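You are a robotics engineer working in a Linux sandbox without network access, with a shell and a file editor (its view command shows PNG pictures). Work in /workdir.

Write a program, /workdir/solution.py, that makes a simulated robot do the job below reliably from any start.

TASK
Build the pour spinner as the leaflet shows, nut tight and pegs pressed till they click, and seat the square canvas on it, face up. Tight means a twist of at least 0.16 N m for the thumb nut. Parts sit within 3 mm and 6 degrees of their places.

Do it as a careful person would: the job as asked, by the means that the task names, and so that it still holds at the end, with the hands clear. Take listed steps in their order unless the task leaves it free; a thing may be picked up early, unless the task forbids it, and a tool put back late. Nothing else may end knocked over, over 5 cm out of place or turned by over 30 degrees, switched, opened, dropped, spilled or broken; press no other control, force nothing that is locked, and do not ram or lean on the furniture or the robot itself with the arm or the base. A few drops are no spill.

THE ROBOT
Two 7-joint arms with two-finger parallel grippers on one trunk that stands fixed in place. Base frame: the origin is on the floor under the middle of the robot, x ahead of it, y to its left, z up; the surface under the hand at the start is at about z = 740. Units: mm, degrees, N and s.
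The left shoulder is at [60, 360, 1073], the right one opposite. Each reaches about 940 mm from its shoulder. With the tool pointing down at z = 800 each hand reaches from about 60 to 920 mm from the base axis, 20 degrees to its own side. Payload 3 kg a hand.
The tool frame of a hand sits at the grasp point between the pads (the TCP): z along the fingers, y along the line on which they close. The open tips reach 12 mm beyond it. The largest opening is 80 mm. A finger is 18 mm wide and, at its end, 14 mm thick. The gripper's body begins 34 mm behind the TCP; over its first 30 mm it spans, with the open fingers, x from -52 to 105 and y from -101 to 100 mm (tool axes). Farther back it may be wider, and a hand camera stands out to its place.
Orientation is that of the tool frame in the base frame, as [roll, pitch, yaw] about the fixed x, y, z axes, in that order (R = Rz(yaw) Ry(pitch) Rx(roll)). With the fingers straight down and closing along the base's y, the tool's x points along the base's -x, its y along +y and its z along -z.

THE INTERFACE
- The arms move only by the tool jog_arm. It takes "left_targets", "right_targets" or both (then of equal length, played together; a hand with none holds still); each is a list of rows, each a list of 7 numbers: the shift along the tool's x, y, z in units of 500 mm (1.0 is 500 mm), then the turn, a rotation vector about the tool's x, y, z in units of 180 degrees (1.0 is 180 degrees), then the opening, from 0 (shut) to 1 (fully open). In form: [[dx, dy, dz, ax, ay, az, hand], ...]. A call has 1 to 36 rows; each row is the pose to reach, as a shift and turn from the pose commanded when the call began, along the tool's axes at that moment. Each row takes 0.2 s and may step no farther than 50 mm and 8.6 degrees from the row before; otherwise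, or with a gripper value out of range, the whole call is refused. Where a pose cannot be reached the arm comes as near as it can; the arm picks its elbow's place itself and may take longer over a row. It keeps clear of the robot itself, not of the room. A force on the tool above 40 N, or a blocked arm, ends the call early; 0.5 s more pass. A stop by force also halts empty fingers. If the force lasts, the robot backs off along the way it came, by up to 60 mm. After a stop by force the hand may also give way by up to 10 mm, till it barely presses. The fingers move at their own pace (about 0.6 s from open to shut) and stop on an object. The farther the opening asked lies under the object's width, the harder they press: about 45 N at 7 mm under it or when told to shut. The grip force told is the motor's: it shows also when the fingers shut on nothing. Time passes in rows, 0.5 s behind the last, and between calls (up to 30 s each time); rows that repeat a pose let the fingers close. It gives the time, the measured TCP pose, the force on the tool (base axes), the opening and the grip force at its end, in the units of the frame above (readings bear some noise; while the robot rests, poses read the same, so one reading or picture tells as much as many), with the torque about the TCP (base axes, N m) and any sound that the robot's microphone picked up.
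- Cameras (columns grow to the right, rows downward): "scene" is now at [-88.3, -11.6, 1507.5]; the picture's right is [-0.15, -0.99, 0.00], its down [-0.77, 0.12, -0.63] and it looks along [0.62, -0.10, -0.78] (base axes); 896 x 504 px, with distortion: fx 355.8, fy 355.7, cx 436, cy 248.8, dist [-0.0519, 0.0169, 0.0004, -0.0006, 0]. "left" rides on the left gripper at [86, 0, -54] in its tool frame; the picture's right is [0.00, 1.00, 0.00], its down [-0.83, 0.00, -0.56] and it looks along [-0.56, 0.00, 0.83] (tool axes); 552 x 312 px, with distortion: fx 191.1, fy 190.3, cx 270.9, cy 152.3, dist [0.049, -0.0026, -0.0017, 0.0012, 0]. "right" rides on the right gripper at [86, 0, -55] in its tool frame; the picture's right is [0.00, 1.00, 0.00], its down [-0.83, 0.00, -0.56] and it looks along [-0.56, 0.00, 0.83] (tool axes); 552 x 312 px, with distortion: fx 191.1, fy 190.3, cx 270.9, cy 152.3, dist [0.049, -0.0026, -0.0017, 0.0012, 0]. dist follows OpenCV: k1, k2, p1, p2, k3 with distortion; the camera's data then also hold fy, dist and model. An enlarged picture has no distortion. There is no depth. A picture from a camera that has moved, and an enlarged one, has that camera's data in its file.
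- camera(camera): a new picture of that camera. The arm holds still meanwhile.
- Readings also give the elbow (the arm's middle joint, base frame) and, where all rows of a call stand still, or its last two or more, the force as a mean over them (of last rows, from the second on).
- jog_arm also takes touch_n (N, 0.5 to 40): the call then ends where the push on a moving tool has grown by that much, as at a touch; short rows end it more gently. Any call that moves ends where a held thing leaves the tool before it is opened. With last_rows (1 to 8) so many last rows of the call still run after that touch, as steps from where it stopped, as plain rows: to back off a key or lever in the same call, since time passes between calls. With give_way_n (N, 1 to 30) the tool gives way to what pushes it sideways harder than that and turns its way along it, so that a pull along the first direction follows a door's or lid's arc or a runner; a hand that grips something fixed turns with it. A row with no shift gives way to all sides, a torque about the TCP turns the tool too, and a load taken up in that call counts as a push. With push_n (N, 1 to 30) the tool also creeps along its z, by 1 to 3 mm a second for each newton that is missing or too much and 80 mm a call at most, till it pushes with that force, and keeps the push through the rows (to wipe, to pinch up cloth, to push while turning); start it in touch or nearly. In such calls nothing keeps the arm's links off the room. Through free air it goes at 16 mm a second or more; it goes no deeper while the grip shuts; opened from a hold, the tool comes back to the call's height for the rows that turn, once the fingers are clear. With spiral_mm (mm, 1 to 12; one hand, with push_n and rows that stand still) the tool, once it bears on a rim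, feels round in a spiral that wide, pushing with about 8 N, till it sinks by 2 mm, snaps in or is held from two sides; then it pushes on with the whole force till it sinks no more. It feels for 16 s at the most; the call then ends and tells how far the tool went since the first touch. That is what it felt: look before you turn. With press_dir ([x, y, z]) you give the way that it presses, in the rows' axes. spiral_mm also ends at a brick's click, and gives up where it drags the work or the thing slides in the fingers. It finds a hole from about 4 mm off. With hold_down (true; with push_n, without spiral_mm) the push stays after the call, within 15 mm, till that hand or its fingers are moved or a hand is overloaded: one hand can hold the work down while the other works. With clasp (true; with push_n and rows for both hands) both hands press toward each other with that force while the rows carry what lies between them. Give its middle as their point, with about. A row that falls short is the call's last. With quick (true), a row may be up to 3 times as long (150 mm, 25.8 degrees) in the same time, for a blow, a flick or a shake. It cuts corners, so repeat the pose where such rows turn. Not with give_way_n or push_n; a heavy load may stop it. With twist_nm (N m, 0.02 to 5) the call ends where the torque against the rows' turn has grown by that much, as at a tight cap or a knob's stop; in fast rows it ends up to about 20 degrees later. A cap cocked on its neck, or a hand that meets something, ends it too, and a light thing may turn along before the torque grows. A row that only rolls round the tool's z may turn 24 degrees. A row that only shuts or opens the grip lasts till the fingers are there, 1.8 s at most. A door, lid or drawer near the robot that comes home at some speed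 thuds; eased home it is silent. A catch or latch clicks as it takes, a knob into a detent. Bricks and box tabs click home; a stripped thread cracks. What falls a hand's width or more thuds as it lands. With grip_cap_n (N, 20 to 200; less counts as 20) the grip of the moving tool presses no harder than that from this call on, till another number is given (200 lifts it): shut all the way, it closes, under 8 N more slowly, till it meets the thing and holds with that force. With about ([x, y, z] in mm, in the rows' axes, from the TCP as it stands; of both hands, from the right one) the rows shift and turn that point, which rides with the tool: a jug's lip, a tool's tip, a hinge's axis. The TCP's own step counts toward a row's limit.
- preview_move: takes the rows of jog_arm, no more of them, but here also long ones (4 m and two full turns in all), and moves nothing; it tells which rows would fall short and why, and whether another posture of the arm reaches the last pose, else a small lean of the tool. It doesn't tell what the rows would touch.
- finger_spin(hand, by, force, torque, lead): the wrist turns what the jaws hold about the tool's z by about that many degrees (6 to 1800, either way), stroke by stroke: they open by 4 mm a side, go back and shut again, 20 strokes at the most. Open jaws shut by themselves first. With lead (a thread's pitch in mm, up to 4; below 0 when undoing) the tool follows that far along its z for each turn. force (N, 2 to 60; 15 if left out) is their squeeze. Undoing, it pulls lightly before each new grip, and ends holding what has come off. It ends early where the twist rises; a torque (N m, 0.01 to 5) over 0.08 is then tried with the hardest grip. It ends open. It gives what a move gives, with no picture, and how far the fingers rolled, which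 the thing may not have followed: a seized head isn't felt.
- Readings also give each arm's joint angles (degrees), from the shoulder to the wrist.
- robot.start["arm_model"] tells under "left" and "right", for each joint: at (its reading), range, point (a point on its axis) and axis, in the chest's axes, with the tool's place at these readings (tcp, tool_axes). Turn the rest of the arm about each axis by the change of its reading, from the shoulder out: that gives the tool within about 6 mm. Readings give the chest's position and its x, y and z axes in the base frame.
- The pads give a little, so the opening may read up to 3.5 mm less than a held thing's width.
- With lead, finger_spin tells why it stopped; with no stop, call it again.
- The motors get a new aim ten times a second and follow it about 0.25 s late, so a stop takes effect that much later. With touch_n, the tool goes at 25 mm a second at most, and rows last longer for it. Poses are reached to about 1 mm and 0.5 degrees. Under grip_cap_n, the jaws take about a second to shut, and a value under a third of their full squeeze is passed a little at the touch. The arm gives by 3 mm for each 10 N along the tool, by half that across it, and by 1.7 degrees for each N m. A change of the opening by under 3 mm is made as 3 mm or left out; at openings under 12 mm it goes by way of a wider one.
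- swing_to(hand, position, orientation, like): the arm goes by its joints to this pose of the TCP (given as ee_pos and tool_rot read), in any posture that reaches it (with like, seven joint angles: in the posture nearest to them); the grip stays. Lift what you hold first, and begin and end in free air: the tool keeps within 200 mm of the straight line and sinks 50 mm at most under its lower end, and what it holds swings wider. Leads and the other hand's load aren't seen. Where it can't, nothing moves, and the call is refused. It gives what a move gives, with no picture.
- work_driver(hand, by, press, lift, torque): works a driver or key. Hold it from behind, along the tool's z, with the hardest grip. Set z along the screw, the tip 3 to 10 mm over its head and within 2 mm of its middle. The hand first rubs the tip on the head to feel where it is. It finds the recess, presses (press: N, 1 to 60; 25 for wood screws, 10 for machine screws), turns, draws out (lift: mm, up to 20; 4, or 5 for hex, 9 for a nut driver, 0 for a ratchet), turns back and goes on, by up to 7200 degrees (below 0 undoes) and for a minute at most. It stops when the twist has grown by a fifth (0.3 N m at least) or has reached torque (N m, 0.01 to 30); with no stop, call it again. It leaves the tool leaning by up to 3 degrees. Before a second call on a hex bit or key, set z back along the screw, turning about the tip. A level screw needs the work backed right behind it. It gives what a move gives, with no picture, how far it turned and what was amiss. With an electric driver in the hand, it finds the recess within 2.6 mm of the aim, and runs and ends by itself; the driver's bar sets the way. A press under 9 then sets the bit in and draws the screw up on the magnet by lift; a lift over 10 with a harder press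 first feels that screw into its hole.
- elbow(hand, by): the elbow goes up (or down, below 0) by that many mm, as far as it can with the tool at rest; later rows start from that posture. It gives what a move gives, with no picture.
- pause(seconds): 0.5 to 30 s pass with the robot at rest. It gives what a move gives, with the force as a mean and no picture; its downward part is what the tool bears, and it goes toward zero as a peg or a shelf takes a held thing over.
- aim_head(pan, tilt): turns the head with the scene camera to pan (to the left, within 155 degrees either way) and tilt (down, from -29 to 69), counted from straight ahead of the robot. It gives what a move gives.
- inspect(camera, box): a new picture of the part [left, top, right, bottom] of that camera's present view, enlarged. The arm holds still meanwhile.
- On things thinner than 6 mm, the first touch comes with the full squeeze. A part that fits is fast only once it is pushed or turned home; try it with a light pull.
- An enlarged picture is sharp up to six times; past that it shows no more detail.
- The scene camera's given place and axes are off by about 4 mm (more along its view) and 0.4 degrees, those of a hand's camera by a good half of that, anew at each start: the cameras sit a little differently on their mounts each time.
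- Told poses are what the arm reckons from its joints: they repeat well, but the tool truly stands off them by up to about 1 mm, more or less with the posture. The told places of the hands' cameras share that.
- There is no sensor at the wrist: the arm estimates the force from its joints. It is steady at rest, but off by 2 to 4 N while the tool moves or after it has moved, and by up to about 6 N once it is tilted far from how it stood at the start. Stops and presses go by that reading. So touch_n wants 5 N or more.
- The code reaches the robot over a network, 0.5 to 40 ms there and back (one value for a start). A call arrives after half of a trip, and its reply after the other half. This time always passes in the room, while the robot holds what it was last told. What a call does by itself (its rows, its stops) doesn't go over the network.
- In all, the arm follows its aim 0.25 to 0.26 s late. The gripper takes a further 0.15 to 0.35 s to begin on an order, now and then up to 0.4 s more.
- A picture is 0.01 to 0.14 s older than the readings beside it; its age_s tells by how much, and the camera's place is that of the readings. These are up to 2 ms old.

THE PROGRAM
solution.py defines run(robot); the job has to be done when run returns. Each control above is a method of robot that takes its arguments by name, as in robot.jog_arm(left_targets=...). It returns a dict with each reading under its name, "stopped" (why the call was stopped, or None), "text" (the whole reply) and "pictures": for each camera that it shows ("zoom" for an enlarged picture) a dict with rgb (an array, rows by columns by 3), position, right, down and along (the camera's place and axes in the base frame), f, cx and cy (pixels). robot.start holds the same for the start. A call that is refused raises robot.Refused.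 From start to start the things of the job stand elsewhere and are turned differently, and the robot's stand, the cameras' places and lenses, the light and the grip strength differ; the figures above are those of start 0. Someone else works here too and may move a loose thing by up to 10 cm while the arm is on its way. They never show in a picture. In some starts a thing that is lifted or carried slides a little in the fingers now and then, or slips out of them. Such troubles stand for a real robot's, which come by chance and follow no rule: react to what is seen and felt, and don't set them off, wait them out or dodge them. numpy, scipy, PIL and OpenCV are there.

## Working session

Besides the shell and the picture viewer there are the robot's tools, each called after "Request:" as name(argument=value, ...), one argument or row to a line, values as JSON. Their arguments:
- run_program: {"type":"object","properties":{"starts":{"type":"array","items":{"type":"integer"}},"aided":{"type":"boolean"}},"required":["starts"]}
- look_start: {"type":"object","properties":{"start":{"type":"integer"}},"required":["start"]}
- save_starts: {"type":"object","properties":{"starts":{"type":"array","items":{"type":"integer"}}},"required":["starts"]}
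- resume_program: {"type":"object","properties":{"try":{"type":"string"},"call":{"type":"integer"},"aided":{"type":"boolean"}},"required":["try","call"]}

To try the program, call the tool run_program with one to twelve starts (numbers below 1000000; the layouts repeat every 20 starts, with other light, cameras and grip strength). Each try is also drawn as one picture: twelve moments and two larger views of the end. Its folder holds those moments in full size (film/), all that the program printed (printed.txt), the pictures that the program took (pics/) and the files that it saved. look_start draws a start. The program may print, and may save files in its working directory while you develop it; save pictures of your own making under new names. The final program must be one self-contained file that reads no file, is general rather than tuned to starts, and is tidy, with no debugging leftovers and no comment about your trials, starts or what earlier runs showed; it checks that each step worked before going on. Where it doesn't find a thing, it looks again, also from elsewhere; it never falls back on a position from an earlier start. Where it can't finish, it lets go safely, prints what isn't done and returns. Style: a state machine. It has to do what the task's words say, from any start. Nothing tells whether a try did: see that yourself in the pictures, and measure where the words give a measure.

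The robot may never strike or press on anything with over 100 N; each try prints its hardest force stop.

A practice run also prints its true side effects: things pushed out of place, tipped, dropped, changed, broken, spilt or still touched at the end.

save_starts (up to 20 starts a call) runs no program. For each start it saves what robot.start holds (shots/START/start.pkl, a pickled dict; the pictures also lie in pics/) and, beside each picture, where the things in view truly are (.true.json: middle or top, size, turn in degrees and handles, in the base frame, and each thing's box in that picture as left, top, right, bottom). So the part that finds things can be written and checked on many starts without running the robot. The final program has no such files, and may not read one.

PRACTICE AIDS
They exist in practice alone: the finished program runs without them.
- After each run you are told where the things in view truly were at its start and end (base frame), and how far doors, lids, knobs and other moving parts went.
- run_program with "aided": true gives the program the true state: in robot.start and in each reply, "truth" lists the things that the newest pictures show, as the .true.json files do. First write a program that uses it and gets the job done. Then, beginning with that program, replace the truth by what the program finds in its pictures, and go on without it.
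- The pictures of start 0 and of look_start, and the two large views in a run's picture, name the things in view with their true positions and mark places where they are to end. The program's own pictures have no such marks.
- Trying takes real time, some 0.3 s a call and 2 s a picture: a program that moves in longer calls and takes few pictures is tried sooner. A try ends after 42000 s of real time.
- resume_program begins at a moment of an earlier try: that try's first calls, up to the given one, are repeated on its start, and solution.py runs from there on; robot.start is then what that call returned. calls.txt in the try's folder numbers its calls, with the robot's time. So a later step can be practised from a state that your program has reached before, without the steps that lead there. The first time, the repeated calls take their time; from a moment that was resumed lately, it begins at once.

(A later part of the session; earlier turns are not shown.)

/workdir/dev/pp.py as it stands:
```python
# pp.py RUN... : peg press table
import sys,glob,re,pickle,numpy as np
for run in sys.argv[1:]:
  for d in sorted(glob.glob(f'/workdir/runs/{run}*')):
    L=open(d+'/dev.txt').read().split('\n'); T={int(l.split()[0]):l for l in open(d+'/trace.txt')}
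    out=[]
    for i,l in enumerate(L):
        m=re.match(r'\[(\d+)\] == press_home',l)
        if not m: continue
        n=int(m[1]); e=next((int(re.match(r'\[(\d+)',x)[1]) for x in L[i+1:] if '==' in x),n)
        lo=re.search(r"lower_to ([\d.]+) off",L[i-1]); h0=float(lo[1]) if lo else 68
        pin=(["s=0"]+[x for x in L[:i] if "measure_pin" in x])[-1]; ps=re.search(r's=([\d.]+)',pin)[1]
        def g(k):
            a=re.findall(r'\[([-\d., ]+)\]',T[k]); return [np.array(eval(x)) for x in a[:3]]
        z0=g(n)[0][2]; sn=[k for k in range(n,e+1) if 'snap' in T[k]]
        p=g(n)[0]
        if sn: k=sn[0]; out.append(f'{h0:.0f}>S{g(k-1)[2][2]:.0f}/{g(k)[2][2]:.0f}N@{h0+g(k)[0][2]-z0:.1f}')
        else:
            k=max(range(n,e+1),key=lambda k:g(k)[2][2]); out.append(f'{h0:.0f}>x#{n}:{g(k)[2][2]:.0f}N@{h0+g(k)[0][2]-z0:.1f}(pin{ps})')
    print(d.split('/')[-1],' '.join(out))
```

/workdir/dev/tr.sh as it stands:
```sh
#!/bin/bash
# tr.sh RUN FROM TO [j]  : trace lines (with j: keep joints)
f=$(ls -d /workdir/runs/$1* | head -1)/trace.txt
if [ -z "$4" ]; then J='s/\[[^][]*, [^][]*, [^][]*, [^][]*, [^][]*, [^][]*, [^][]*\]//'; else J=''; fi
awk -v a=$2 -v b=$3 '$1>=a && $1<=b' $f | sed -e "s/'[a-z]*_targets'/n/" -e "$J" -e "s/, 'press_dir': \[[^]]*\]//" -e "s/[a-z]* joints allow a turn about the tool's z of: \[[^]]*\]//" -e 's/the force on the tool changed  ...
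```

Request:
run_program(
  starts=[204,205,206,207,208,209,210,211,212,213,214,215],
  aided=true,
)

```text
start 204: the program ran to its end; ended at 725 s after 377 calls; force stops 0; side effects: none; picture: runs/039_start204/film.png
truly, at the start (base frame, mm): thrust ring middle [442.0, 115.0, 746.0], turned 33.0 degrees; slotted hub middle [359.0, -206.0, 754.0], turned -105.0 degrees; blue spinner arm middle [632.0, 27.0, 753.0], turned -5.0 degrees; orange spinner arm middle [622.0, 101.0, 753.0], turned -2.0 degrees; square canvas middle [686.0, -299.0, 783.0], turned -95.0 degrees; thumb nut middle [716.0, 155.0, 747.0], turned 29.0 degrees; canvas peg middle [539.0, -130.0, 752.0], turned -29.0 degrees; canvas peg middle [413.0, -64.0, 752.0], turned -69.0 degrees; canvas peg middle [555.0, -220.0, 752.0], turned 72.0 degrees; canvas peg middle [521.0, -49.0, 752.0], turned -16.0 degrees; long whisk middle [685.0, 233.0, 841.0], turned -90.0 degrees; battery cap middle [560.0, 235.0, 752.0], turned -90.0 degrees; green mixing beaker middle [560.0, 320.0, 779.0], turned -90.0 degrees; whisk holder middle [685.0, 280.0, 814.0], turned -90.0 degrees; red-tipped battery middle [685.0, 285.0, 771.0], turned -90.0 degrees; canvas rest middle [686.0, -299.0, 757.0], turned -95.0 degrees
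truly, at the end (base frame, mm): thrust ring middle [660.0, -90.0, 770.0], turned 66.0 degrees; slotted hub middle [660.0, -90.0, 790.0], turned -136.0 degrees; blue spinner arm middle [660.0, -90.0, 805.0], turned 135.0 degrees; orange spinner arm middle [660.0, -90.0, 805.0], turned 44.0 degrees; square canvas middle [661.0, -92.0, 837.0], turned -90.0 degrees; thumb nut middle [660.0, -90.0, 817.0], turned 90.0 degrees; canvas peg middle [723.0, -29.0, 823.0], turned -141.0 degrees; canvas peg middle [598.0, -28.0, 823.0], turned -46.0 degrees; canvas peg middle [722.0, -153.0, 823.0], turned 114.0 degrees; canvas peg middle [597.0, -151.0, 823.0], turned -137.0 degrees; mixer arm middle [535.0, 634.0, 750.0], turned -90.0 degrees; green mixing beaker middle [560.0, 320.0, 779.0], turned -90.0 degrees; mixer stand base middle [645.0, 475.0, 764.0], turned -90.0 degrees
steps done 10 cpu 59

start 205: the program ran to its end; ended at 757 s after 390 calls; force stops 0; side effects: none; picture: runs/039_start205/film.png
truly, at the start (base frame, mm): thrust ring middle [513.0, 107.0, 746.0], turned -169.0 degrees; slotted hub middle [436.0, -265.0, 754.0], turned -165.0 degrees; blue spinner arm middle [686.0, 3.0, 753.0], turned -3.0 degrees; orange spinner arm middle [740.0, 90.0, 753.0], turned 2.0 degrees; square canvas middle [712.0, -378.0, 783.0], turned -120.0 degrees; thumb nut middle [594.0, 78.0, 747.0], turned 9.0 degrees; canvas peg middle [498.0, -124.0, 752.0], turned 50.0 degrees; canvas peg middle [522.0, -208.0, 752.0], turned 88.0 degrees; canvas peg middle [490.0, -54.0, 752.0], turned 15.0 degrees; canvas peg middle [551.0, -81.0, 752.0], turned -4.0 degrees; battery cap middle [610.0, 185.0, 752.0], turned -90.0 degrees; long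 whisk middle [735.0, 183.0, 841.0], turned -90.0 degrees; green mixing beaker middle [610.0, 270.0, 779.0], turned -90.0 degrees; canvas rest middle [712.0, -378.0, 757.0], turned -120.0 degrees; spinner base middle [710.0, -140.0, 780.0], turned -90.0 degrees; whisk holder middle [735.0, 230.0, 814.0], turned -90.0 degrees
truly, at the end (base frame, mm): thrust ring middle [710.0, -140.0, 770.0], turned -122.0 degrees; slotted hub middle [710.0, -139.0, 790.0], turned 135.0 degrees; blue spinner arm middle [710.0, -140.0, 805.0], turned 135.0 degrees; orange spinner arm middle [710.0, -140.0, 805.0], turned -135.0 degrees; square canvas middle [710.0, -140.0, 837.0], turned -90.0 degrees; thumb nut middle [710.0, -140.0, 817.0], turned 100.0 degrees; canvas peg middle [648.0, -202.0, 823.0], turned 52.0 degrees; canvas peg middle [648.0, -78.0, 823.0], turned 128.0 degrees; canvas peg middle [772.0, -202.0, 823.0], turned 143.0 degrees; canvas peg middle [772.0, -78.0, 823.0], turned 42.0 degrees; mixer arm middle [585.0, 584.0, 750.0], turned -90.0 degrees; green mixing beaker middle [610.0, 270.0, 779.0], turned -90.0 degrees; mixer stand base middle [695.0, 425.0, 764.0], turned -90.0 degrees
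[94] grasp orange arm: the part slipped out of the fingers
steps done 10 cpu 62

start 206: the program ran to its end; ended at 823 s after 411 calls; force stops 0; side effects: none; picture: runs/039_start206/film.png
truly, at the start (base frame, mm): thrust ring middle [491.0, 193.0, 746.0], turned 173.0 degrees; slotted hub middle [478.0, -109.0, 754.0], turned 28.0 degrees; blue spinner arm middle [621.0, 106.0, 753.0], turned 6.0 degrees; orange spinner arm middle [344.0, -21.0, 753.0], turned 64.0 degrees; square canvas middle [590.0, -284.0, 783.0], turned -89.0 degrees; thumb nut middle [737.0, -23.0, 747.0], turned 27.0 degrees; canvas peg middle [448.0, 104.0, 752.0], turned 17.0 degrees; canvas peg middle [605.0, 180.0, 752.0], turned -99.0 degrees; canvas peg middle [602.0, 57.0, 752.0], turned 180.0 degrees; canvas peg middle [453.0, -312.0, 752.0], turned 132.0 degrees; long whisk middle [635.0, 283.0, 841.0], turned -90.0 degrees; green mixing beaker middle [510.0, 370.0, 779.0], turned -90.0 degrees; battery cap middle [510.0, 285.0, 752.0], turned -90.0 degrees; red-tipped battery middle [635.0, 335.0, 771.0], turned -90.0 degrees; whisk holder middle [635.0, 330.0, 814.0], turned -90.0 degrees; red-tipped battery middle [635.0, 380.0, 771.0], turned -90.0 degrees
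truly, at the end (base frame, mm): thrust ring middle [610.0, -40.0, 770.0], turned -172.0 degrees; slotted hub middle [610.0, -39.0, 790.0], turned -45.0 degrees; blue spinner arm middle [611.0, -40.0, 805.0], turned -45.0 degrees; orange spinner arm middle [610.0, -40.0, 805.0], turned 45.0 degrees; square canvas middle [610.0, -39.0, 837.0], turned -90.0 degrees; thumb nut middle [610.0, -40.0, 817.0], turned 117.0 degrees; canvas peg middle [549.0, 22.0, 823.0], turned 140.0 degrees; canvas peg middle [548.0, -102.0, 823.0], turned 55.0 degrees; canvas peg middle [672.0, 22.0, 823.0], turned 22.0 degrees; canvas peg middle [673.0, -102.0, 823.0], turned 134.0 degrees; green mixing beaker middle [510.0, 370.0, 779.0], turned -90.0 degrees; mixer stand base middle [595.0, 524.0, 764.0], turned -90.0 degrees; mixer arm middle [485.0, 684.0, 750.0], turned -90.0 degrees; long whisk middle [635.0, 283.0, 841.0], turned -90.0 degrees; battery cap middle [510.0, 285.0, 752.0], turned -90.0 degrees; red-tipped battery middle [635.0, 380.0, 771.0], turned -90.0 degrees
steps done 10 cpu 68

start 207: the program ran to its end; ended at 788 s after 396 calls; force stops 0; side effects: none; picture: runs/039_start207/film.png
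truly, at the start (base frame, mm): thrust ring middle [393.0, -126.0, 746.0], turned 87.0 degrees; slotted hub middle [426.0, 4.0, 754.0], turned 142.0 degrees; blue spinner arm middle [628.0, 9.0, 753.0], turned -4.0 degrees; orange spinner arm middle [684.0, 97.0, 753.0], turned 6.0 degrees; square canvas middle [625.0, -398.0, 783.0], turned -74.0 degrees; thumb nut middle [667.0, -254.0, 747.0], turned 140.0 degrees; canvas peg middle [452.0, -199.0, 752.0], turned 43.0 degrees; canvas peg middle [336.0, 41.0, 752.0], turned 83.0 degrees; canvas peg middle [530.0, -288.0, 752.0], turned 151.0 degrees; canvas peg middle [386.0, -210.0, 752.0], turned -160.0 degrees; long whisk middle [635.0, 183.0, 841.0], turned -90.0 degrees; battery cap middle [510.0, 185.0, 752.0], turned -90.0 degrees; green mixing beaker middle [510.0, 270.0, 779.0], turned -90.0 degrees; whisk holder middle [635.0, 230.0, 814.0], turned -90.0 degrees; red-tipped battery middle [635.0, 235.0, 771.0], turned -90.0 degrees; red-tipped battery middle [635.0, 280.0, 771.0], turned -90.0 degrees
truly, at the end (base frame, mm): thrust ring middle [610.0, -139.0, 770.0], turned 131.0 degrees; slotted hub middle [610.0, -140.0, 790.0], turned 132.0 degrees; blue spinner arm middle [610.0, -140.0, 805.0], turned -48.0 degrees; orange spinner arm middle [610.0, -140.0, 805.0], turned 43.0 degrees; square canvas middle [610.0, -140.0, 837.0], turned -93.0 degrees; canvas peg middle [668.0, -205.0, 823.0], turned 141.0 degrees; canvas peg middle [551.0, -75.0, 823.0], turned 119.0 degrees; canvas peg middle [674.0, -80.0, 823.0], turned 29.0 degrees; canvas peg middle [546.0, -200.0, 823.0], turned 29.0 degrees; mixer arm middle [485.0, 584.0, 750.0], turned -90.0 degrees; mixer stand base middle [595.0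, 425.0, 764.0], turned -90.0 degrees; green mixing beaker middle [510.0, 270.0, 779.0], turned -90.0 degrees; canvas rest middle [625.0, -398.0, 757.0], turned -74.0 degrees; red-tipped battery middle [635.0, 280.0, 771.0], turned -90.0 degrees
steps done 10 cpu 61

start 208: the program ran to its end; ended at 811 s after 408 calls; force stops 0; side effects: none; picture: runs/039_start208/film.png
truly, at the start (base frame, mm): thrust ring middle [728.0, -16.0, 746.0], turned 30.0 degrees; slotted hub middle [368.0, -46.0, 754.0], turned -113.0 degrees; blue spinner arm middle [617.0, 84.0, 753.0], turned -4.0 degrees; orange spinner arm middle [421.0, 117.0, 753.0], turned 110.0 degrees; square canvas middle [602.0, -269.0, 783.0], turned -112.0 degrees; thumb nut middle [586.0, 219.0, 747.0], turned -123.0 degrees; canvas peg middle [435.0, -103.0, 752.0], turned -89.0 degrees; canvas peg middle [665.0, 139.0, 752.0], turned -74.0 degrees; canvas peg middle [708.0, -108.0, 752.0], turned -90.0 degrees; canvas peg middle [487.0, -81.0, 752.0], turned -35.0 degrees; long whisk middle [635.0, 283.0, 841.0], turned -90.0 degrees; red-tipped battery middle [635.0, 335.0, 771.0], turned -90.0 degrees; whisk holder middle [635.0, 330.0, 814.0], turned -90.0 degrees; canvas rest middle [602.0, -269.0, 757.0], turned -112.0 degrees; red-tipped battery middle [635.0, 380.0, 771.0], turned -90.0 degrees; battery cap middle [510.0, 285.0, 752.0], turned -90.0 degrees
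truly, at the end (base frame, mm): thrust ring middle [610.0, -40.0, 770.0], turned 90.0 degrees; slotted hub middle [610.0, -40.0, 790.0], turned -135.0 degrees; blue spinner arm middle [610.0, -40.0, 805.0], turned 135.0 degrees; orange spinner arm middle [610.0, -40.0, 805.0], turned 45.0 degrees; square canvas middle [610.0, -40.0, 837.0], turned -90.0 degrees; thumb nut middle [610.0, -40.0, 817.0], turned -62.0 degrees; canvas peg middle [548.0, 22.0, 823.0], turned 10.0 degrees; canvas peg middle [672.0, -102.0, 823.0], turned 117.0 degrees; canvas peg middle [548.0, -102.0, 823.0], turned 53.0 degrees; canvas peg middle [672.0, 22.0, 823.0], turned -126.0 degrees; green mixing beaker middle [510.0, 370.0, 779.0], turned -90.0 degrees; mixer stand base middle [595.0, 525.0, 764.0], turned -90.0 degrees; mixer arm middle [485.0, 684.0, 750.0], turned -90.0 degrees; long whisk middle [635.0, 283.0, 841.0], turned -90.0 degrees; battery cap middle [510.0, 285.0, 752.0], turned -90.0 degrees; red-tipped battery middle [635.0, 380.0, 771.0], turned -90.0 degrees
steps done 10 cpu 64

start 209: the program ran to its end; ended at 889 s after 476 calls; force stops 0; side effects: none; picture: runs/039_start209/film.png
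truly, at the start (base frame, mm): thrust ring middle [485.0, -205.0, 746.0], turned -84.0 degrees; slotted hub middle [486.0, 1.0, 754.0], turned -72.0 degrees; blue spinner arm middle [570.0, 98.0, 753.0], turned 3.0 degrees; orange spinner arm middle [629.0, 197.0, 753.0], turned -1.0 degrees; square canvas middle [624.0, -311.0, 783.0], turned -70.0 degrees; thumb nut middle [406.0, 107.0, 747.0], turned -178.0 degrees; canvas peg middle [364.0, 52.0, 752.0], turned -39.0 degrees; canvas peg middle [382.0, 162.0, 752.0], turned 150.0 degrees; canvas peg middle [549.0, -160.0, 752.0], turned -76.0 degrees; canvas peg middle [488.0, -93.0, 752.0], turned -72.0 degrees; long whisk middle [635.0, 283.0, 841.0], turned -90.0 degrees; battery cap middle [510.0, 285.0, 752.0], turned -90.0 degrees; whisk holder middle [635.0, 330.0, 814.0], turned -90.0 degrees; red-tipped battery middle [635.0, 335.0, 771.0], turned -90.0 degrees; green mixing beaker middle [510.0, 370.0, 779.0], turned -90.0 degrees; spinner base middle [610.0, -40.0, 780.0], turned -90.0 degrees
truly, at the end (base frame, mm): thrust ring middle [610.0, -40.0, 770.0], turned -9.0 degrees; slotted hub middle [610.0, -40.0, 790.0], turned -45.0 degrees; blue spinner arm middle [610.0, -40.0, 805.0], turned 135.0 degrees; orange spinner arm middle [610.0, -40.0, 805.0], turned -135.0 degrees; square canvas middle [611.0, -40.0, 837.0], turned -90.0 degrees; thumb nut middle [610.0, -40.0, 817.0], turned -131.0 degrees; canvas peg middle [671.0, 22.0, 823.0], turned -138.0 degrees; canvas peg middle [548.0, 21.0, 823.0], turned 136.0 degrees; canvas peg middle [672.0, -102.0, 823.0], turned -169.0 degrees; canvas peg middle [548.0, -102.0, 823.0], turned 55.0 degrees; green mixing beaker middle [510.0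, 370.0, 779.0], turned -90.0 degrees; mixer stand base middle [595.0, 525.0, 764.0], turned -90.0 degrees; mixer arm middle [485.0, 684.0, 750.0], turned -90.0 degrees; long whisk middle [635.0, 283.0, 841.0], turned -90.0 degrees; battery cap middle [510.0, 285.0, 752.0], turned -90.0 degrees; red-tipped battery middle [635.0, 380.0, 771.0], turned -90.0 degrees
steps done 10 cpu 74

start 210: the program ran to its end; ended at 813 s after 418 calls; force stops 0; side effects: none; picture: runs/039_start210/film.png
truly, at the start (base frame, mm): thrust ring middle [476.0, 211.0, 746.0], turned 91.0 degrees; slotted hub middle [472.0, -135.0, 754.0], turned 108.0 degrees; blue spinner arm middle [646.0, 87.0, 753.0], turned 1.0 degrees; orange spinner arm middle [615.0, 189.0, 753.0], turned 164.0 degrees; square canvas middle [597.0, -287.0, 783.0], turned -99.0 degrees; thumb nut middle [412.0, 28.0, 747.0], turned 131.0 degrees; canvas peg middle [474.0, -1.0, 752.0], turned 176.0 degrees; canvas peg middle [715.0, 0.0, 752.0], turned -63.0 degrees; canvas peg middle [511.0, 78.0, 752.0], turned 89.0 degrees; canvas peg middle [737.0, -152.0, 752.0], turned 109.0 degrees; long whisk middle [635.0, 283.0, 841.0], turned -90.0 degrees; canvas rest middle [597.0, -287.0, 757.0], turned -99.0 degrees; battery cap middle [510.0, 285.0, 752.0], turned -90.0 degrees; green mixing beaker middle [510.0, 370.0, 779.0], turned -90.0 degrees; red-tipped battery middle [635.0, 335.0, 771.0], turned -90.0 degrees; whisk holder middle [635.0, 330.0, 814.0], turned -90.0 degrees
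truly, at the end (base frame, mm): thrust ring middle [610.0, -40.0, 770.0], turned 119.0 degrees; slotted hub middle [609.0, -40.0, 790.0], turned 45.0 degrees; blue spinner arm middle [610.0, -40.0, 805.0], turned -45.0 degrees; orange spinner arm middle [609.0, -40.0, 805.0], turned -135.0 degrees; square canvas middle [610.0, -40.0, 837.0], turned -89.0 degrees; thumb nut middle [610.0, -40.0, 817.0], turned -109.0 degrees; canvas peg middle [673.0, -102.0, 823.0], turned 132.0 degrees; canvas peg middle [547.0, 21.0, 823.0], turned 145.0 degrees; canvas peg middle [548.0, -102.0, 823.0], turned 56.0 degrees; canvas peg middle [671.0, 22.0, 823.0], turned 42.0 degrees; green mixing beaker middle [510.0, 370.0, 779.0], turned -90.0 degrees; mixer stand base middle [595.0, 524.0, 764.0], turned -90.0 degrees; mixer arm middle [485.0, 684.0, 750.0], turned -90.0 degrees; long whisk middle [635.0, 283.0, 841.0], turned -90.0 degrees; battery cap middle [510.0, 285.0, 752.0], turned -90.0 degrees; red-tipped battery middle [635.0, 380.0, 771.0], turned -90.0 degrees
steps done 10 cpu 66

start 211: the program ran to its end; ended at 964 s after 476 calls; force stops 0; side effects: none; picture: runs/039_start211/film.png
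truly, at the start (base frame, mm): thrust ring middle [314.0, 48.0, 746.0], turned 63.0 degrees; slotted hub middle [442.0, -27.0, 754.0], turned -71.0 degrees; blue spinner arm middle [644.0, 113.0, 753.0], turned 152.0 degrees; orange spinner arm middle [682.0, 229.0, 753.0], turned -180.0 degrees; square canvas middle [616.0, -299.0, 783.0], turned -81.0 degrees; thumb nut middle [686.0, -187.0, 747.0], turned 38.0 degrees; canvas peg middle [548.0, -142.0, 752.0], turned -82.0 degrees; canvas peg middle [432.0, 98.0, 752.0], turned 77.0 degrees; canvas peg middle [365.0, -149.0, 752.0], turned 158.0 degrees; canvas peg middle [479.0, -174.0, 752.0], turned 63.0 degrees; long whisk middle [635.0, 283.0, 841.0], turned -90.0 degrees; canvas rest middle [616.0, -299.0, 757.0], turned -81.0 degrees; whisk holder middle [635.0, 330.0, 814.0], turned -90.0 degrees; red-tipped battery middle [635.0, 335.0, 771.0], turned -90.0 degrees; battery cap middle [510.0, 285.0, 752.0], turned -90.0 degrees; red-tipped battery middle [635.0, 380.0, 771.0], turned -90.0 degrees
truly, at the end (base frame, mm): thrust ring middle [610.0, -40.0, 770.0], turned 86.0 degrees; slotted hub middle [610.0, -39.0, 790.0], turned -45.0 degrees; blue spinner arm middle [610.0, -39.0, 805.0], turned -46.0 degrees; orange spinner arm middle [610.0, -39.0, 805.0], turned 44.0 degrees; square canvas middle [610.0, -39.0, 837.0], turned -92.0 degrees; thumb nut middle [610.0, -40.0, 817.0], turned 87.0 degrees; canvas peg middle [673.0, 22.0, 823.0], turned -170.0 degrees; canvas peg middle [671.0, -102.0, 823.0], turned 117.0 degrees; canvas peg middle [547.0, -100.0, 823.0], turned 41.0 degrees; canvas peg middle [549.0, 24.0, 823.0], turned 123.0 degrees; green mixing beaker middle [510.0, 370.0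, 779.0], turned -90.0 degrees; mixer stand base middle [595.0, 524.0, 764.0], turned -90.0 degrees; mixer arm middle [485.0, 684.0, 750.0], turned -90.0 degrees; long whisk middle [635.0, 283.0, 841.0], turned -90.0 degrees; battery cap middle [510.0, 285.0, 752.0], turned -90.0 degrees; red-tipped battery middle [635.0, 380.0, 771.0], turned -90.0 degrees
[211] offer nut: the part slipped out of the fingers
steps done 10 cpu 76

start 212: the program ran to its end; ended at 897 s after 444 calls; force stops 0; side effects: none; picture: runs/039_start212/film.png
truly, at the start (base frame, mm): thrust ring middle [456.0, -307.0, 746.0], turned -151.0 degrees; slotted hub middle [538.0, -257.0, 754.0], turned -143.0 degrees; blue spinner arm middle [404.0, -109.0, 753.0], turned 162.0 degrees; orange spinner arm middle [645.0, 63.0, 753.0], turned -11.0 degrees; square canvas middle [652.0, -410.0, 783.0], turned -96.0 degrees; thumb nut middle [697.0, -16.0, 747.0], turned -148.0 degrees; canvas peg middle [582.0, -5.0, 752.0], turned 52.0 degrees; canvas peg middle [431.0, 12.0, 752.0], turned -126.0 degrees; canvas peg middle [636.0, -269.0, 752.0], turned -92.0 degrees; canvas peg middle [411.0, -371.0, 752.0], turned 87.0 degrees; long whisk middle [685.0, 183.0, 841.0], turned -90.0 degrees; battery cap middle [560.0, 185.0, 752.0], turned -90.0 degrees; green mixing beaker middle [560.0, 270.0, 779.0], turned -90.0 degrees; whisk holder middle [685.0, 230.0, 814.0], turned -90.0 degrees; red-tipped battery middle [685.0, 235.0, 771.0], turned -90.0 degrees; spinner base middle [660.0, -140.0, 780.0], turned -90.0 degrees
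truly, at the end (base frame, mm): thrust ring middle [660.0, -140.0, 770.0], turned -105.0 degrees; slotted hub middle [660.0, -139.0, 790.0], turned 135.0 degrees; blue spinner arm middle [660.0, -139.0, 805.0], turned 135.0 degrees; orange spinner arm middle [660.0, -139.0, 805.0], turned -135.0 degrees; square canvas middle [660.0, -139.0, 837.0], turned -90.0 degrees; thumb nut middle [660.0, -140.0, 817.0], turned -103.0 degrees; canvas peg middle [722.0, -202.0, 823.0], turned 149.0 degrees; canvas peg middle [722.0, -77.0, 823.0], turned -134.0 degrees; canvas peg middle [599.0, -77.0, 823.0], turned 109.0 degrees; mixer arm middle [535.0, 584.0, 750.0], turned -90.0 degrees; green mixing beaker middle [560.0, 270.0, 779.0], turned -90.0 degrees; mixer stand base middle [645.0, 425.0, 764.0], turned -90.0 degrees; canvas rest middle [652.0, -410.0, 757.0], turned -96.0 degrees
steps done 10 cpu 69

start 213: the program ran to its end; ended at 832 s after 440 calls; force stops 0; side effects: none; picture: runs/039_start213/film.png
truly, at the start (base frame, mm): thrust ring middle [378.0, -117.0, 746.0], turned 20.0 degrees; slotted hub middle [463.0, -31.0, 754.0], turned -21.0 degrees; blue spinner arm middle [656.0, 103.0, 753.0], turned -4.0 degrees; orange spinner arm middle [609.0, 183.0, 753.0], turned 171.0 degrees; square canvas middle [664.0, -285.0, 783.0], turned -80.0 degrees; thumb nut middle [443.0, 247.0, 747.0], turned 39.0 degrees; canvas peg middle [520.0, 70.0, 752.0], turned 170.0 degrees; canvas peg middle [408.0, 45.0, 752.0], turned -79.0 degrees; canvas peg middle [467.0, 133.0, 752.0], turned -81.0 degrees; canvas peg middle [497.0, -96.0, 752.0], turned -83.0 degrees; long whisk middle [635.0, 283.0, 841.0], turned -90.0 degrees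; green mixing beaker middle [510.0, 370.0, 779.0], turned -90.0 degrees; battery cap middle [510.0, 285.0, 752.0], turned -90.0 degrees; red-tipped battery middle [635.0, 335.0, 771.0], turned -90.0 degrees; whisk holder middle [635.0, 330.0, 814.0], turned -90.0 degrees; red-tipped battery middle [635.0, 380.0, 771.0], turned -90.0 degrees
truly, at the end (base frame, mm): thrust ring middle [610.0, -40.0, 770.0], turned 65.0 degrees; slotted hub middle [610.0, -40.0, 790.0], turned -135.0 degrees; blue spinner arm middle [610.0, -41.0, 805.0], turned -45.0 degrees; orange spinner arm middle [610.0, -40.0, 805.0], turned 45.0 degrees; square canvas middle [609.0, -40.0, 837.0], turned -90.0 degrees; thumb nut middle [610.0, -40.0, 817.0], turned 130.0 degrees; canvas peg middle [671.0, 22.0, 823.0], turned 90.0 degrees; canvas peg middle [548.0, -103.0, 823.0], turned -135.0 degrees; canvas peg middle [548.0, 21.0, 823.0], turned -46.0 degrees; canvas peg middle [672.0, -102.0, 823.0], turned 143.0 degrees; green mixing beaker middle [510.0, 370.0, 779.0], turned -90.0 degrees; mixer stand base middle [595.0, 524.0, 764.0], turned -90.0 degrees; mixer arm middle [485.0, 684.0, 750.0], turned -90.0 degrees; long whisk middle [635.0, 283.0, 841.0], turned -90.0 degrees; battery cap middle [510.0, 285.0, 752.0], turned -90.0 degrees; red-tipped battery middle [635.0, 380.0, 771.0], turned -90.0 degrees
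[55] offer hub: the part slipped out of the fingers
[251] offer peg: the part slipped out of the fingers
[357] grasp peg: the part slipped out of the fingers
steps done 10 cpu 71

start 214: the program ran to its end; ended at 754 s after 390 calls; force stops 0; side effects: none; picture: runs/039_start214/film.png
truly, at the start (base frame, mm): thrust ring middle [431.0, 68.0, 746.0], turned 113.0 degrees; slotted hub middle [537.0, -253.0, 754.0], turned -11.0 degrees; blue spinner arm middle [526.0, -92.0, 753.0], turned -75.0 degrees; orange spinner arm middle [618.0, 53.0, 753.0], turned 5.0 degrees; square canvas middle [692.0, -290.0, 783.0], turned -90.0 degrees; thumb nut middle [544.0, -398.0, 747.0], turned -67.0 degrees; canvas peg middle [545.0, 149.0, 752.0], turned -165.0 degrees; canvas peg middle [769.0, -60.0, 752.0], turned 149.0 degrees; canvas peg middle [485.0, -373.0, 752.0], turned 31.0 degrees; canvas peg middle [473.0, -279.0, 752.0], turned -100.0 degrees; long whisk middle [685.0, 233.0, 841.0], turned -90.0 degrees; whisk holder middle [685.0, 280.0, 814.0], turned -90.0 degrees; red-tipped battery middle [685.0, 285.0, 771.0], turned -90.0 degrees; battery cap middle [560.0, 235.0, 752.0], turned -90.0 degrees; red-tipped battery middle [685.0, 330.0, 771.0], turned -90.0 degrees; green mixing beaker middle [560.0, 320.0, 779.0], turned -90.0 degrees
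truly, at the end (base frame, mm): thrust ring middle [660.0, -90.0, 770.0], turned 143.0 degrees; slotted hub middle [660.0, -89.0, 790.0], turned 45.0 degrees; blue spinner arm middle [660.0, -90.0, 805.0], turned 135.0 degrees; orange spinner arm middle [660.0, -90.0, 805.0], turned 45.0 degrees; square canvas middle [660.0, -90.0, 837.0], turned -90.0 degrees; thumb nut middle [660.0, -90.0, 817.0], turned 67.0 degrees; canvas peg middle [722.0, -152.0, 823.0], turned 152.0 degrees; canvas peg middle [722.0, -28.0, 823.0], turned 31.0 degrees; canvas peg middle [598.0, -152.0, 823.0], turned 34.0 degrees; canvas peg middle [598.0, -28.0, 823.0], turned -50.0 degrees; mixer arm middle [535.0, 634.0, 750.0], turned -90.0 degrees; green mixing beaker middle [560.0, 320.0, 779.0], turned -90.0 degrees; mixer stand base middle [645.0, 475.0, 764.0], turned -90.0 degrees; battery cap middle [560.0, 235.0, 752.0], turned -90.0 degrees
steps done 10 cpu 59

start 215: the program ran to its end; ended at 958 s after 494 calls; force stops 1, the hardest at 82 N; side effects: none; picture: runs/039_start215/film.png
truly, at the start (base frame, mm): thrust ring middle [406.0, 90.0, 746.0], turned -30.0 degrees; slotted hub middle [378.0, -213.0, 754.0], turned 142.0 degrees; blue spinner arm middle [625.0, 86.0, 753.0], turned -1.0 degrees; orange spinner arm middle [642.0, 209.0, 753.0], turned -8.0 degrees; square canvas middle [642.0, -299.0, 783.0], turned -98.0 degrees; thumb nut middle [462.0, -279.0, 747.0], turned 165.0 degrees; canvas peg middle [452.0, -8.0, 752.0], turned 18.0 degrees; canvas peg middle [551.0, 140.0, 752.0], turned -16.0 degrees; canvas peg middle [539.0, -163.0, 752.0], turned 129.0 degrees; canvas peg middle [485.0, -132.0, 752.0], turned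 129.0 degrees; long whisk middle [635.0, 283.0, 841.0], turned -90.0 degrees; battery cap middle [510.0, 285.0, 752.0], turned -90.0 degrees; green mixing beaker middle [510.0, 370.0, 779.0], turned -90.0 degrees; whisk holder middle [635.0, 330.0, 814.0], turned -90.0 degrees; red-tipped battery middle [635.0, 335.0, 771.0], turned -90.0 degrees; red-tipped battery middle [635.0, 380.0, 771.0], turned -90.0 degrees
truly, at the end (base frame, mm): thrust ring middle [610.0, -40.0, 770.0], turned 8.0 degrees; slotted hub middle [610.0, -40.0, 790.0], turned 135.0 degrees; blue spinner arm middle [610.0, -41.0, 805.0], turned -45.0 degrees; orange spinner arm middle [610.0, -40.0, 805.0], turned 45.0 degrees; square canvas middle [610.0, -41.0, 837.0], turned -91.0 degrees; thumb nut middle [610.0, -40.0, 817.0], turned -73.0 degrees; canvas peg middle [549.0, 22.0, 823.0], turned 126.0 degrees; canvas peg middle [672.0, 21.0, 823.0], turned -113.0 degrees; canvas peg middle [548.0, -102.0, 823.0], turned 120.0 degrees; canvas peg middle [672.0, -103.0, 823.0], turned -20.0 degrees; green mixing beaker middle [510.0, 370.0, 779.0], turned -90.0 degrees; mixer stand base middle [595.0, 524.0, 764.0], turned -90.0 degrees; mixer arm middle [485.0, 684.0, 750.0], turned -90.0 degrees; long whisk middle [635.0, 283.0, 841.0], turned -90.0 degrees; battery cap middle [510.0, 285.0, 752.0], turned -90.0 degrees; red-tipped battery middle [635.0, 380.0, 771.0], turned -90.0 degrees
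[57] offer hub: the part slipped out of the fingers
[121] offer blue arm: the part slipped out of the fingers
[347] grasp peg: the part slipped out of the fingers
steps done 10 cpu 98
```

```bash
cd /workdir; python3 dev/pp.py 039 | sed -E 's/\(pin[0-9.]+\)//g; s/N@[0-9.]+//g' | cut -c1-200; python3 dev/sm.py 039_start215 039_start209 039_start212; grep -n -i "stopped" runs/039_start215/trace.txt | grep -v "changed by as much\|twist" | cut -c1-600; ls -la runs/039_start215/*.pkl
```

```text
039_start204 70>S18/15 70>S19/17 69>S14/12 70>S18/18
039_start205 72>x#192:9 70>S18/18 69>S14/17 69>S12/11 69>S12/11
039_start206 69>S12/10 69>S17/20 71>S17/17 69>S16/20
039_start207 69>S15/14 69>S17/17 69>S12/13 70>S15/14
039_start208 69>S17/16 69>S18/17 70>S17/20 69>S15/14
039_start209 73>x#202:13 73>x#218:13 72>x#254:24 68>S12/12 71>S16/16 71>S20/19 69>S17/20
039_start210 69>S19/18 69>S14/13 70>S17/17 69>S12/11
039_start211 70>S16/14 69>S18/22 73>S11/10 69>S15/15
039_start212 70>x#187:23 68>S19/20 72>x#248:10 69>S15/15 71>S15/15 72>x#378:10 69>S13/13
039_start213 69>S16/15 69>S16/13 71>S16/15 69>S18/19
039_start214 69>S16/18 69>S14/13 69>S13/11 68>S13/13
039_start215 70>S17/16 69>S14/17 70>S14/17 69>S16/20
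start215  :SV ring:agoi.c, hub:ago!57rSagoi.c, peg:agdagd blue:ago!121rSagdaX149agdagoi.c, oran:agdagoi..c, nut:agoi.sc, peg:agoi.pc,agdagoi.pc,ag!347rSagdagoi.pc,agdagoi.pc, canv:TAKESEATCHECF
     {'find_flat base': 0.47, 'find_flat canvas': 0.59, 'measure_spinner base': 0.49, 'locate blue arm': 0.32, 'measure_cross ': 0.67, 'identify blue arm': 0.28, 'measure_pin base': 0.7, 'calibrate_head ': 0.67} []
57:57 86.8 jog_arm r {'right_targets': 16} [518.8, -107.6, 842.6] [-179.9, -0.3, -132.0] [-0.3, 0.1, -0.4] 29.4 0.1 [-18.1, 26.8, 44.6, 130.7, -34.3, 34.7, 4.7] right joints allow a turn about the tool's z of: [180.0, -230.0] | stopped in row 10 (right hand): the held thing left the tool; the commanded pose is now the measured one
121:121 192.6 jog_arm r {'right_targets': 8} [666.6, 42.8, 833.5] [179.8, -0.3, 163.5] [0.9, 0.5, 1.5] 0.0 22.9 [28.8, 48.6, 6.2, 81.0, -5.6, 50.7, 52.9] right joints allow a turn about the tool's z of: [90.0, -280.0] | stopped in row 4 (right hand): the held thing left the tool; the commanded pose is now the measured one
315:315 673.2 jog_arm r {'right_targets': 1} [331.9, 110.6, 754.6] [-179.9, 0.0, -139.6] [0.7, 0.0, 0.1] 23.2 30.1 [47.0, 34.1, 11.0, 125.5, -17.1, 21.8, 31.7] right joints allow a turn about the tool's z of: [140.0, -270.0] | stops so far: 1, the hardest at 82 N | stopped in row 1 (right hand): the force on the tool passed its limit at 82 N (the readings are from after the stop); the commanded pose is now the measured one
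347:347 716.0 jog_arm r {'right_targets': 3} [426.8, 88.9, 811.5] [179.9, 24.2, -90.8] [1.3, 0.6, -0.4] 0.0 21.7 [11.9, 34.7, 34.4, 131.4, -4.7, 3.0, -45.9] right joints allow a turn about the tool's z of: [220.0, -210.0] | stops so far: 1, the hardest at 82 N | stopped in row 3 (right hand): the held thing left the tool; the commanded pose is now the measured one
-rw-r--r-- 1 agent agent 53010980 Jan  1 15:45 runs/039_start215/calls.pkl
-rw-r--r-- 1 agent agent 87120601 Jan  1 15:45 runs/039_start215/ck.pkl
```

```bash
cd /workdir && ls runs | tail -20 && sh dev/tr.sh 039_start215 305 320
```

```text
036_start94
036_start95
036_start96
036_start97
036_start98
036_start99
037_start73
038_start73
039_start204
039_start205
039_start206
039_start207
039_start208
039_start209
039_start210
039_start211
039_start212
039_start213
039_start214
039_start215
305 656.6 jog r {n: 12} [331.5,110.5,782.6] [179.8,-46.9,-139.8] [0.9,-1.6,-1.0] 22.8 30.2 
306 657.6 pause r {seconds: 0.5} [331.9,110.5,782.8] [179.9,-46.8,-139.8] [0.9,-1.6,-0.9] 22.8 29.9 
307 659.9 jog r {n: 9,touch_n: 6} [331.9,111.1,757.6] [179.9,-46.8,-139.8] [0.2,-1.0,0.2] 22.8 29.9 
308 661.6 jog r {n: 3} [331.9,111.2,757.6] [-179.6,-47.1,-140.2] [0.2,-1.1,0.3] 44.8 0.0 
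309 662.7 jog r {n: 3} [331.9,110.9,812.0] [-179.6,-47.1,-140.2] [0.1,-0.7,0.6] 44.8 0.0 
310 666.9 jog r {n: 9} [332.1,111.2,809.3] [-180.0,0.2,-140.1] [0.3,0.1,0.2] 34.8 0.0 
311 668.0 pause r {seconds: 0.5} [332.1,111.2,809.1] [-179.9,0.1,-140.1] [0.4,0.3,0.2] 34.8 0.1 
312 None inspect r {camera: right,box: [191,115,349,205]} 
313 670.0 jog r {n: 3} [332.2,111.2,786.3] [-179.9,0.0,-139.6] [0.5,0.0,0.8] 34.8 0.1 
314 672.1 jog r {n: 8,touch_n: 8} [332.2,110.8,754.2] [-179.9,0.0,-139.7] [0.6,0.2,0.4] 34.8 0.1 
315 673.2 jog r {n: 1} [331.9,110.6,754.6] [-179.9,0.0,-139.6] [0.7,0.0,0.1] 23.2 30.1 | stops so far: 1,the hardest at 82 N | stopped in row 1 (right hand): the force on the tool passed its limit at 82 N (the readings are from after the stop); the commanded pose is now the measured one
316 674.4 jog r {n: 3} [332.3,110.0,810.0] [-179.9,0.0,-139.7] [0.3,0.6,0.6] 23.2 29.7 | stops so far: 1,the hardest at 82 N
317 678.0 jog r {n: 15} [547.2,23.3,854.7] [179.8,-0.2,-45.3] [0.8,-0.6,0.3] 23.2 29.9 | stops so far: 1,the hardest at 82 N
318 679.0 pause r {seconds: 0.5} [547.1,23.2,854.5] [179.8,-0.2,-45.2] [0.8,-0.7,0.3] 23.2 29.8 stops so far: 1,the hardest at 82 N
319 None inspect r {camera: right,box: [5,0,530,296]} 
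320 682.2 jog r {n: 3} [547.1,23.1,854.6] [-179.7,0.1,-45.2] [1.1,-0.7,0.3] 23.2 29.3 | stops so far: 1,the hardest at 82 N
```

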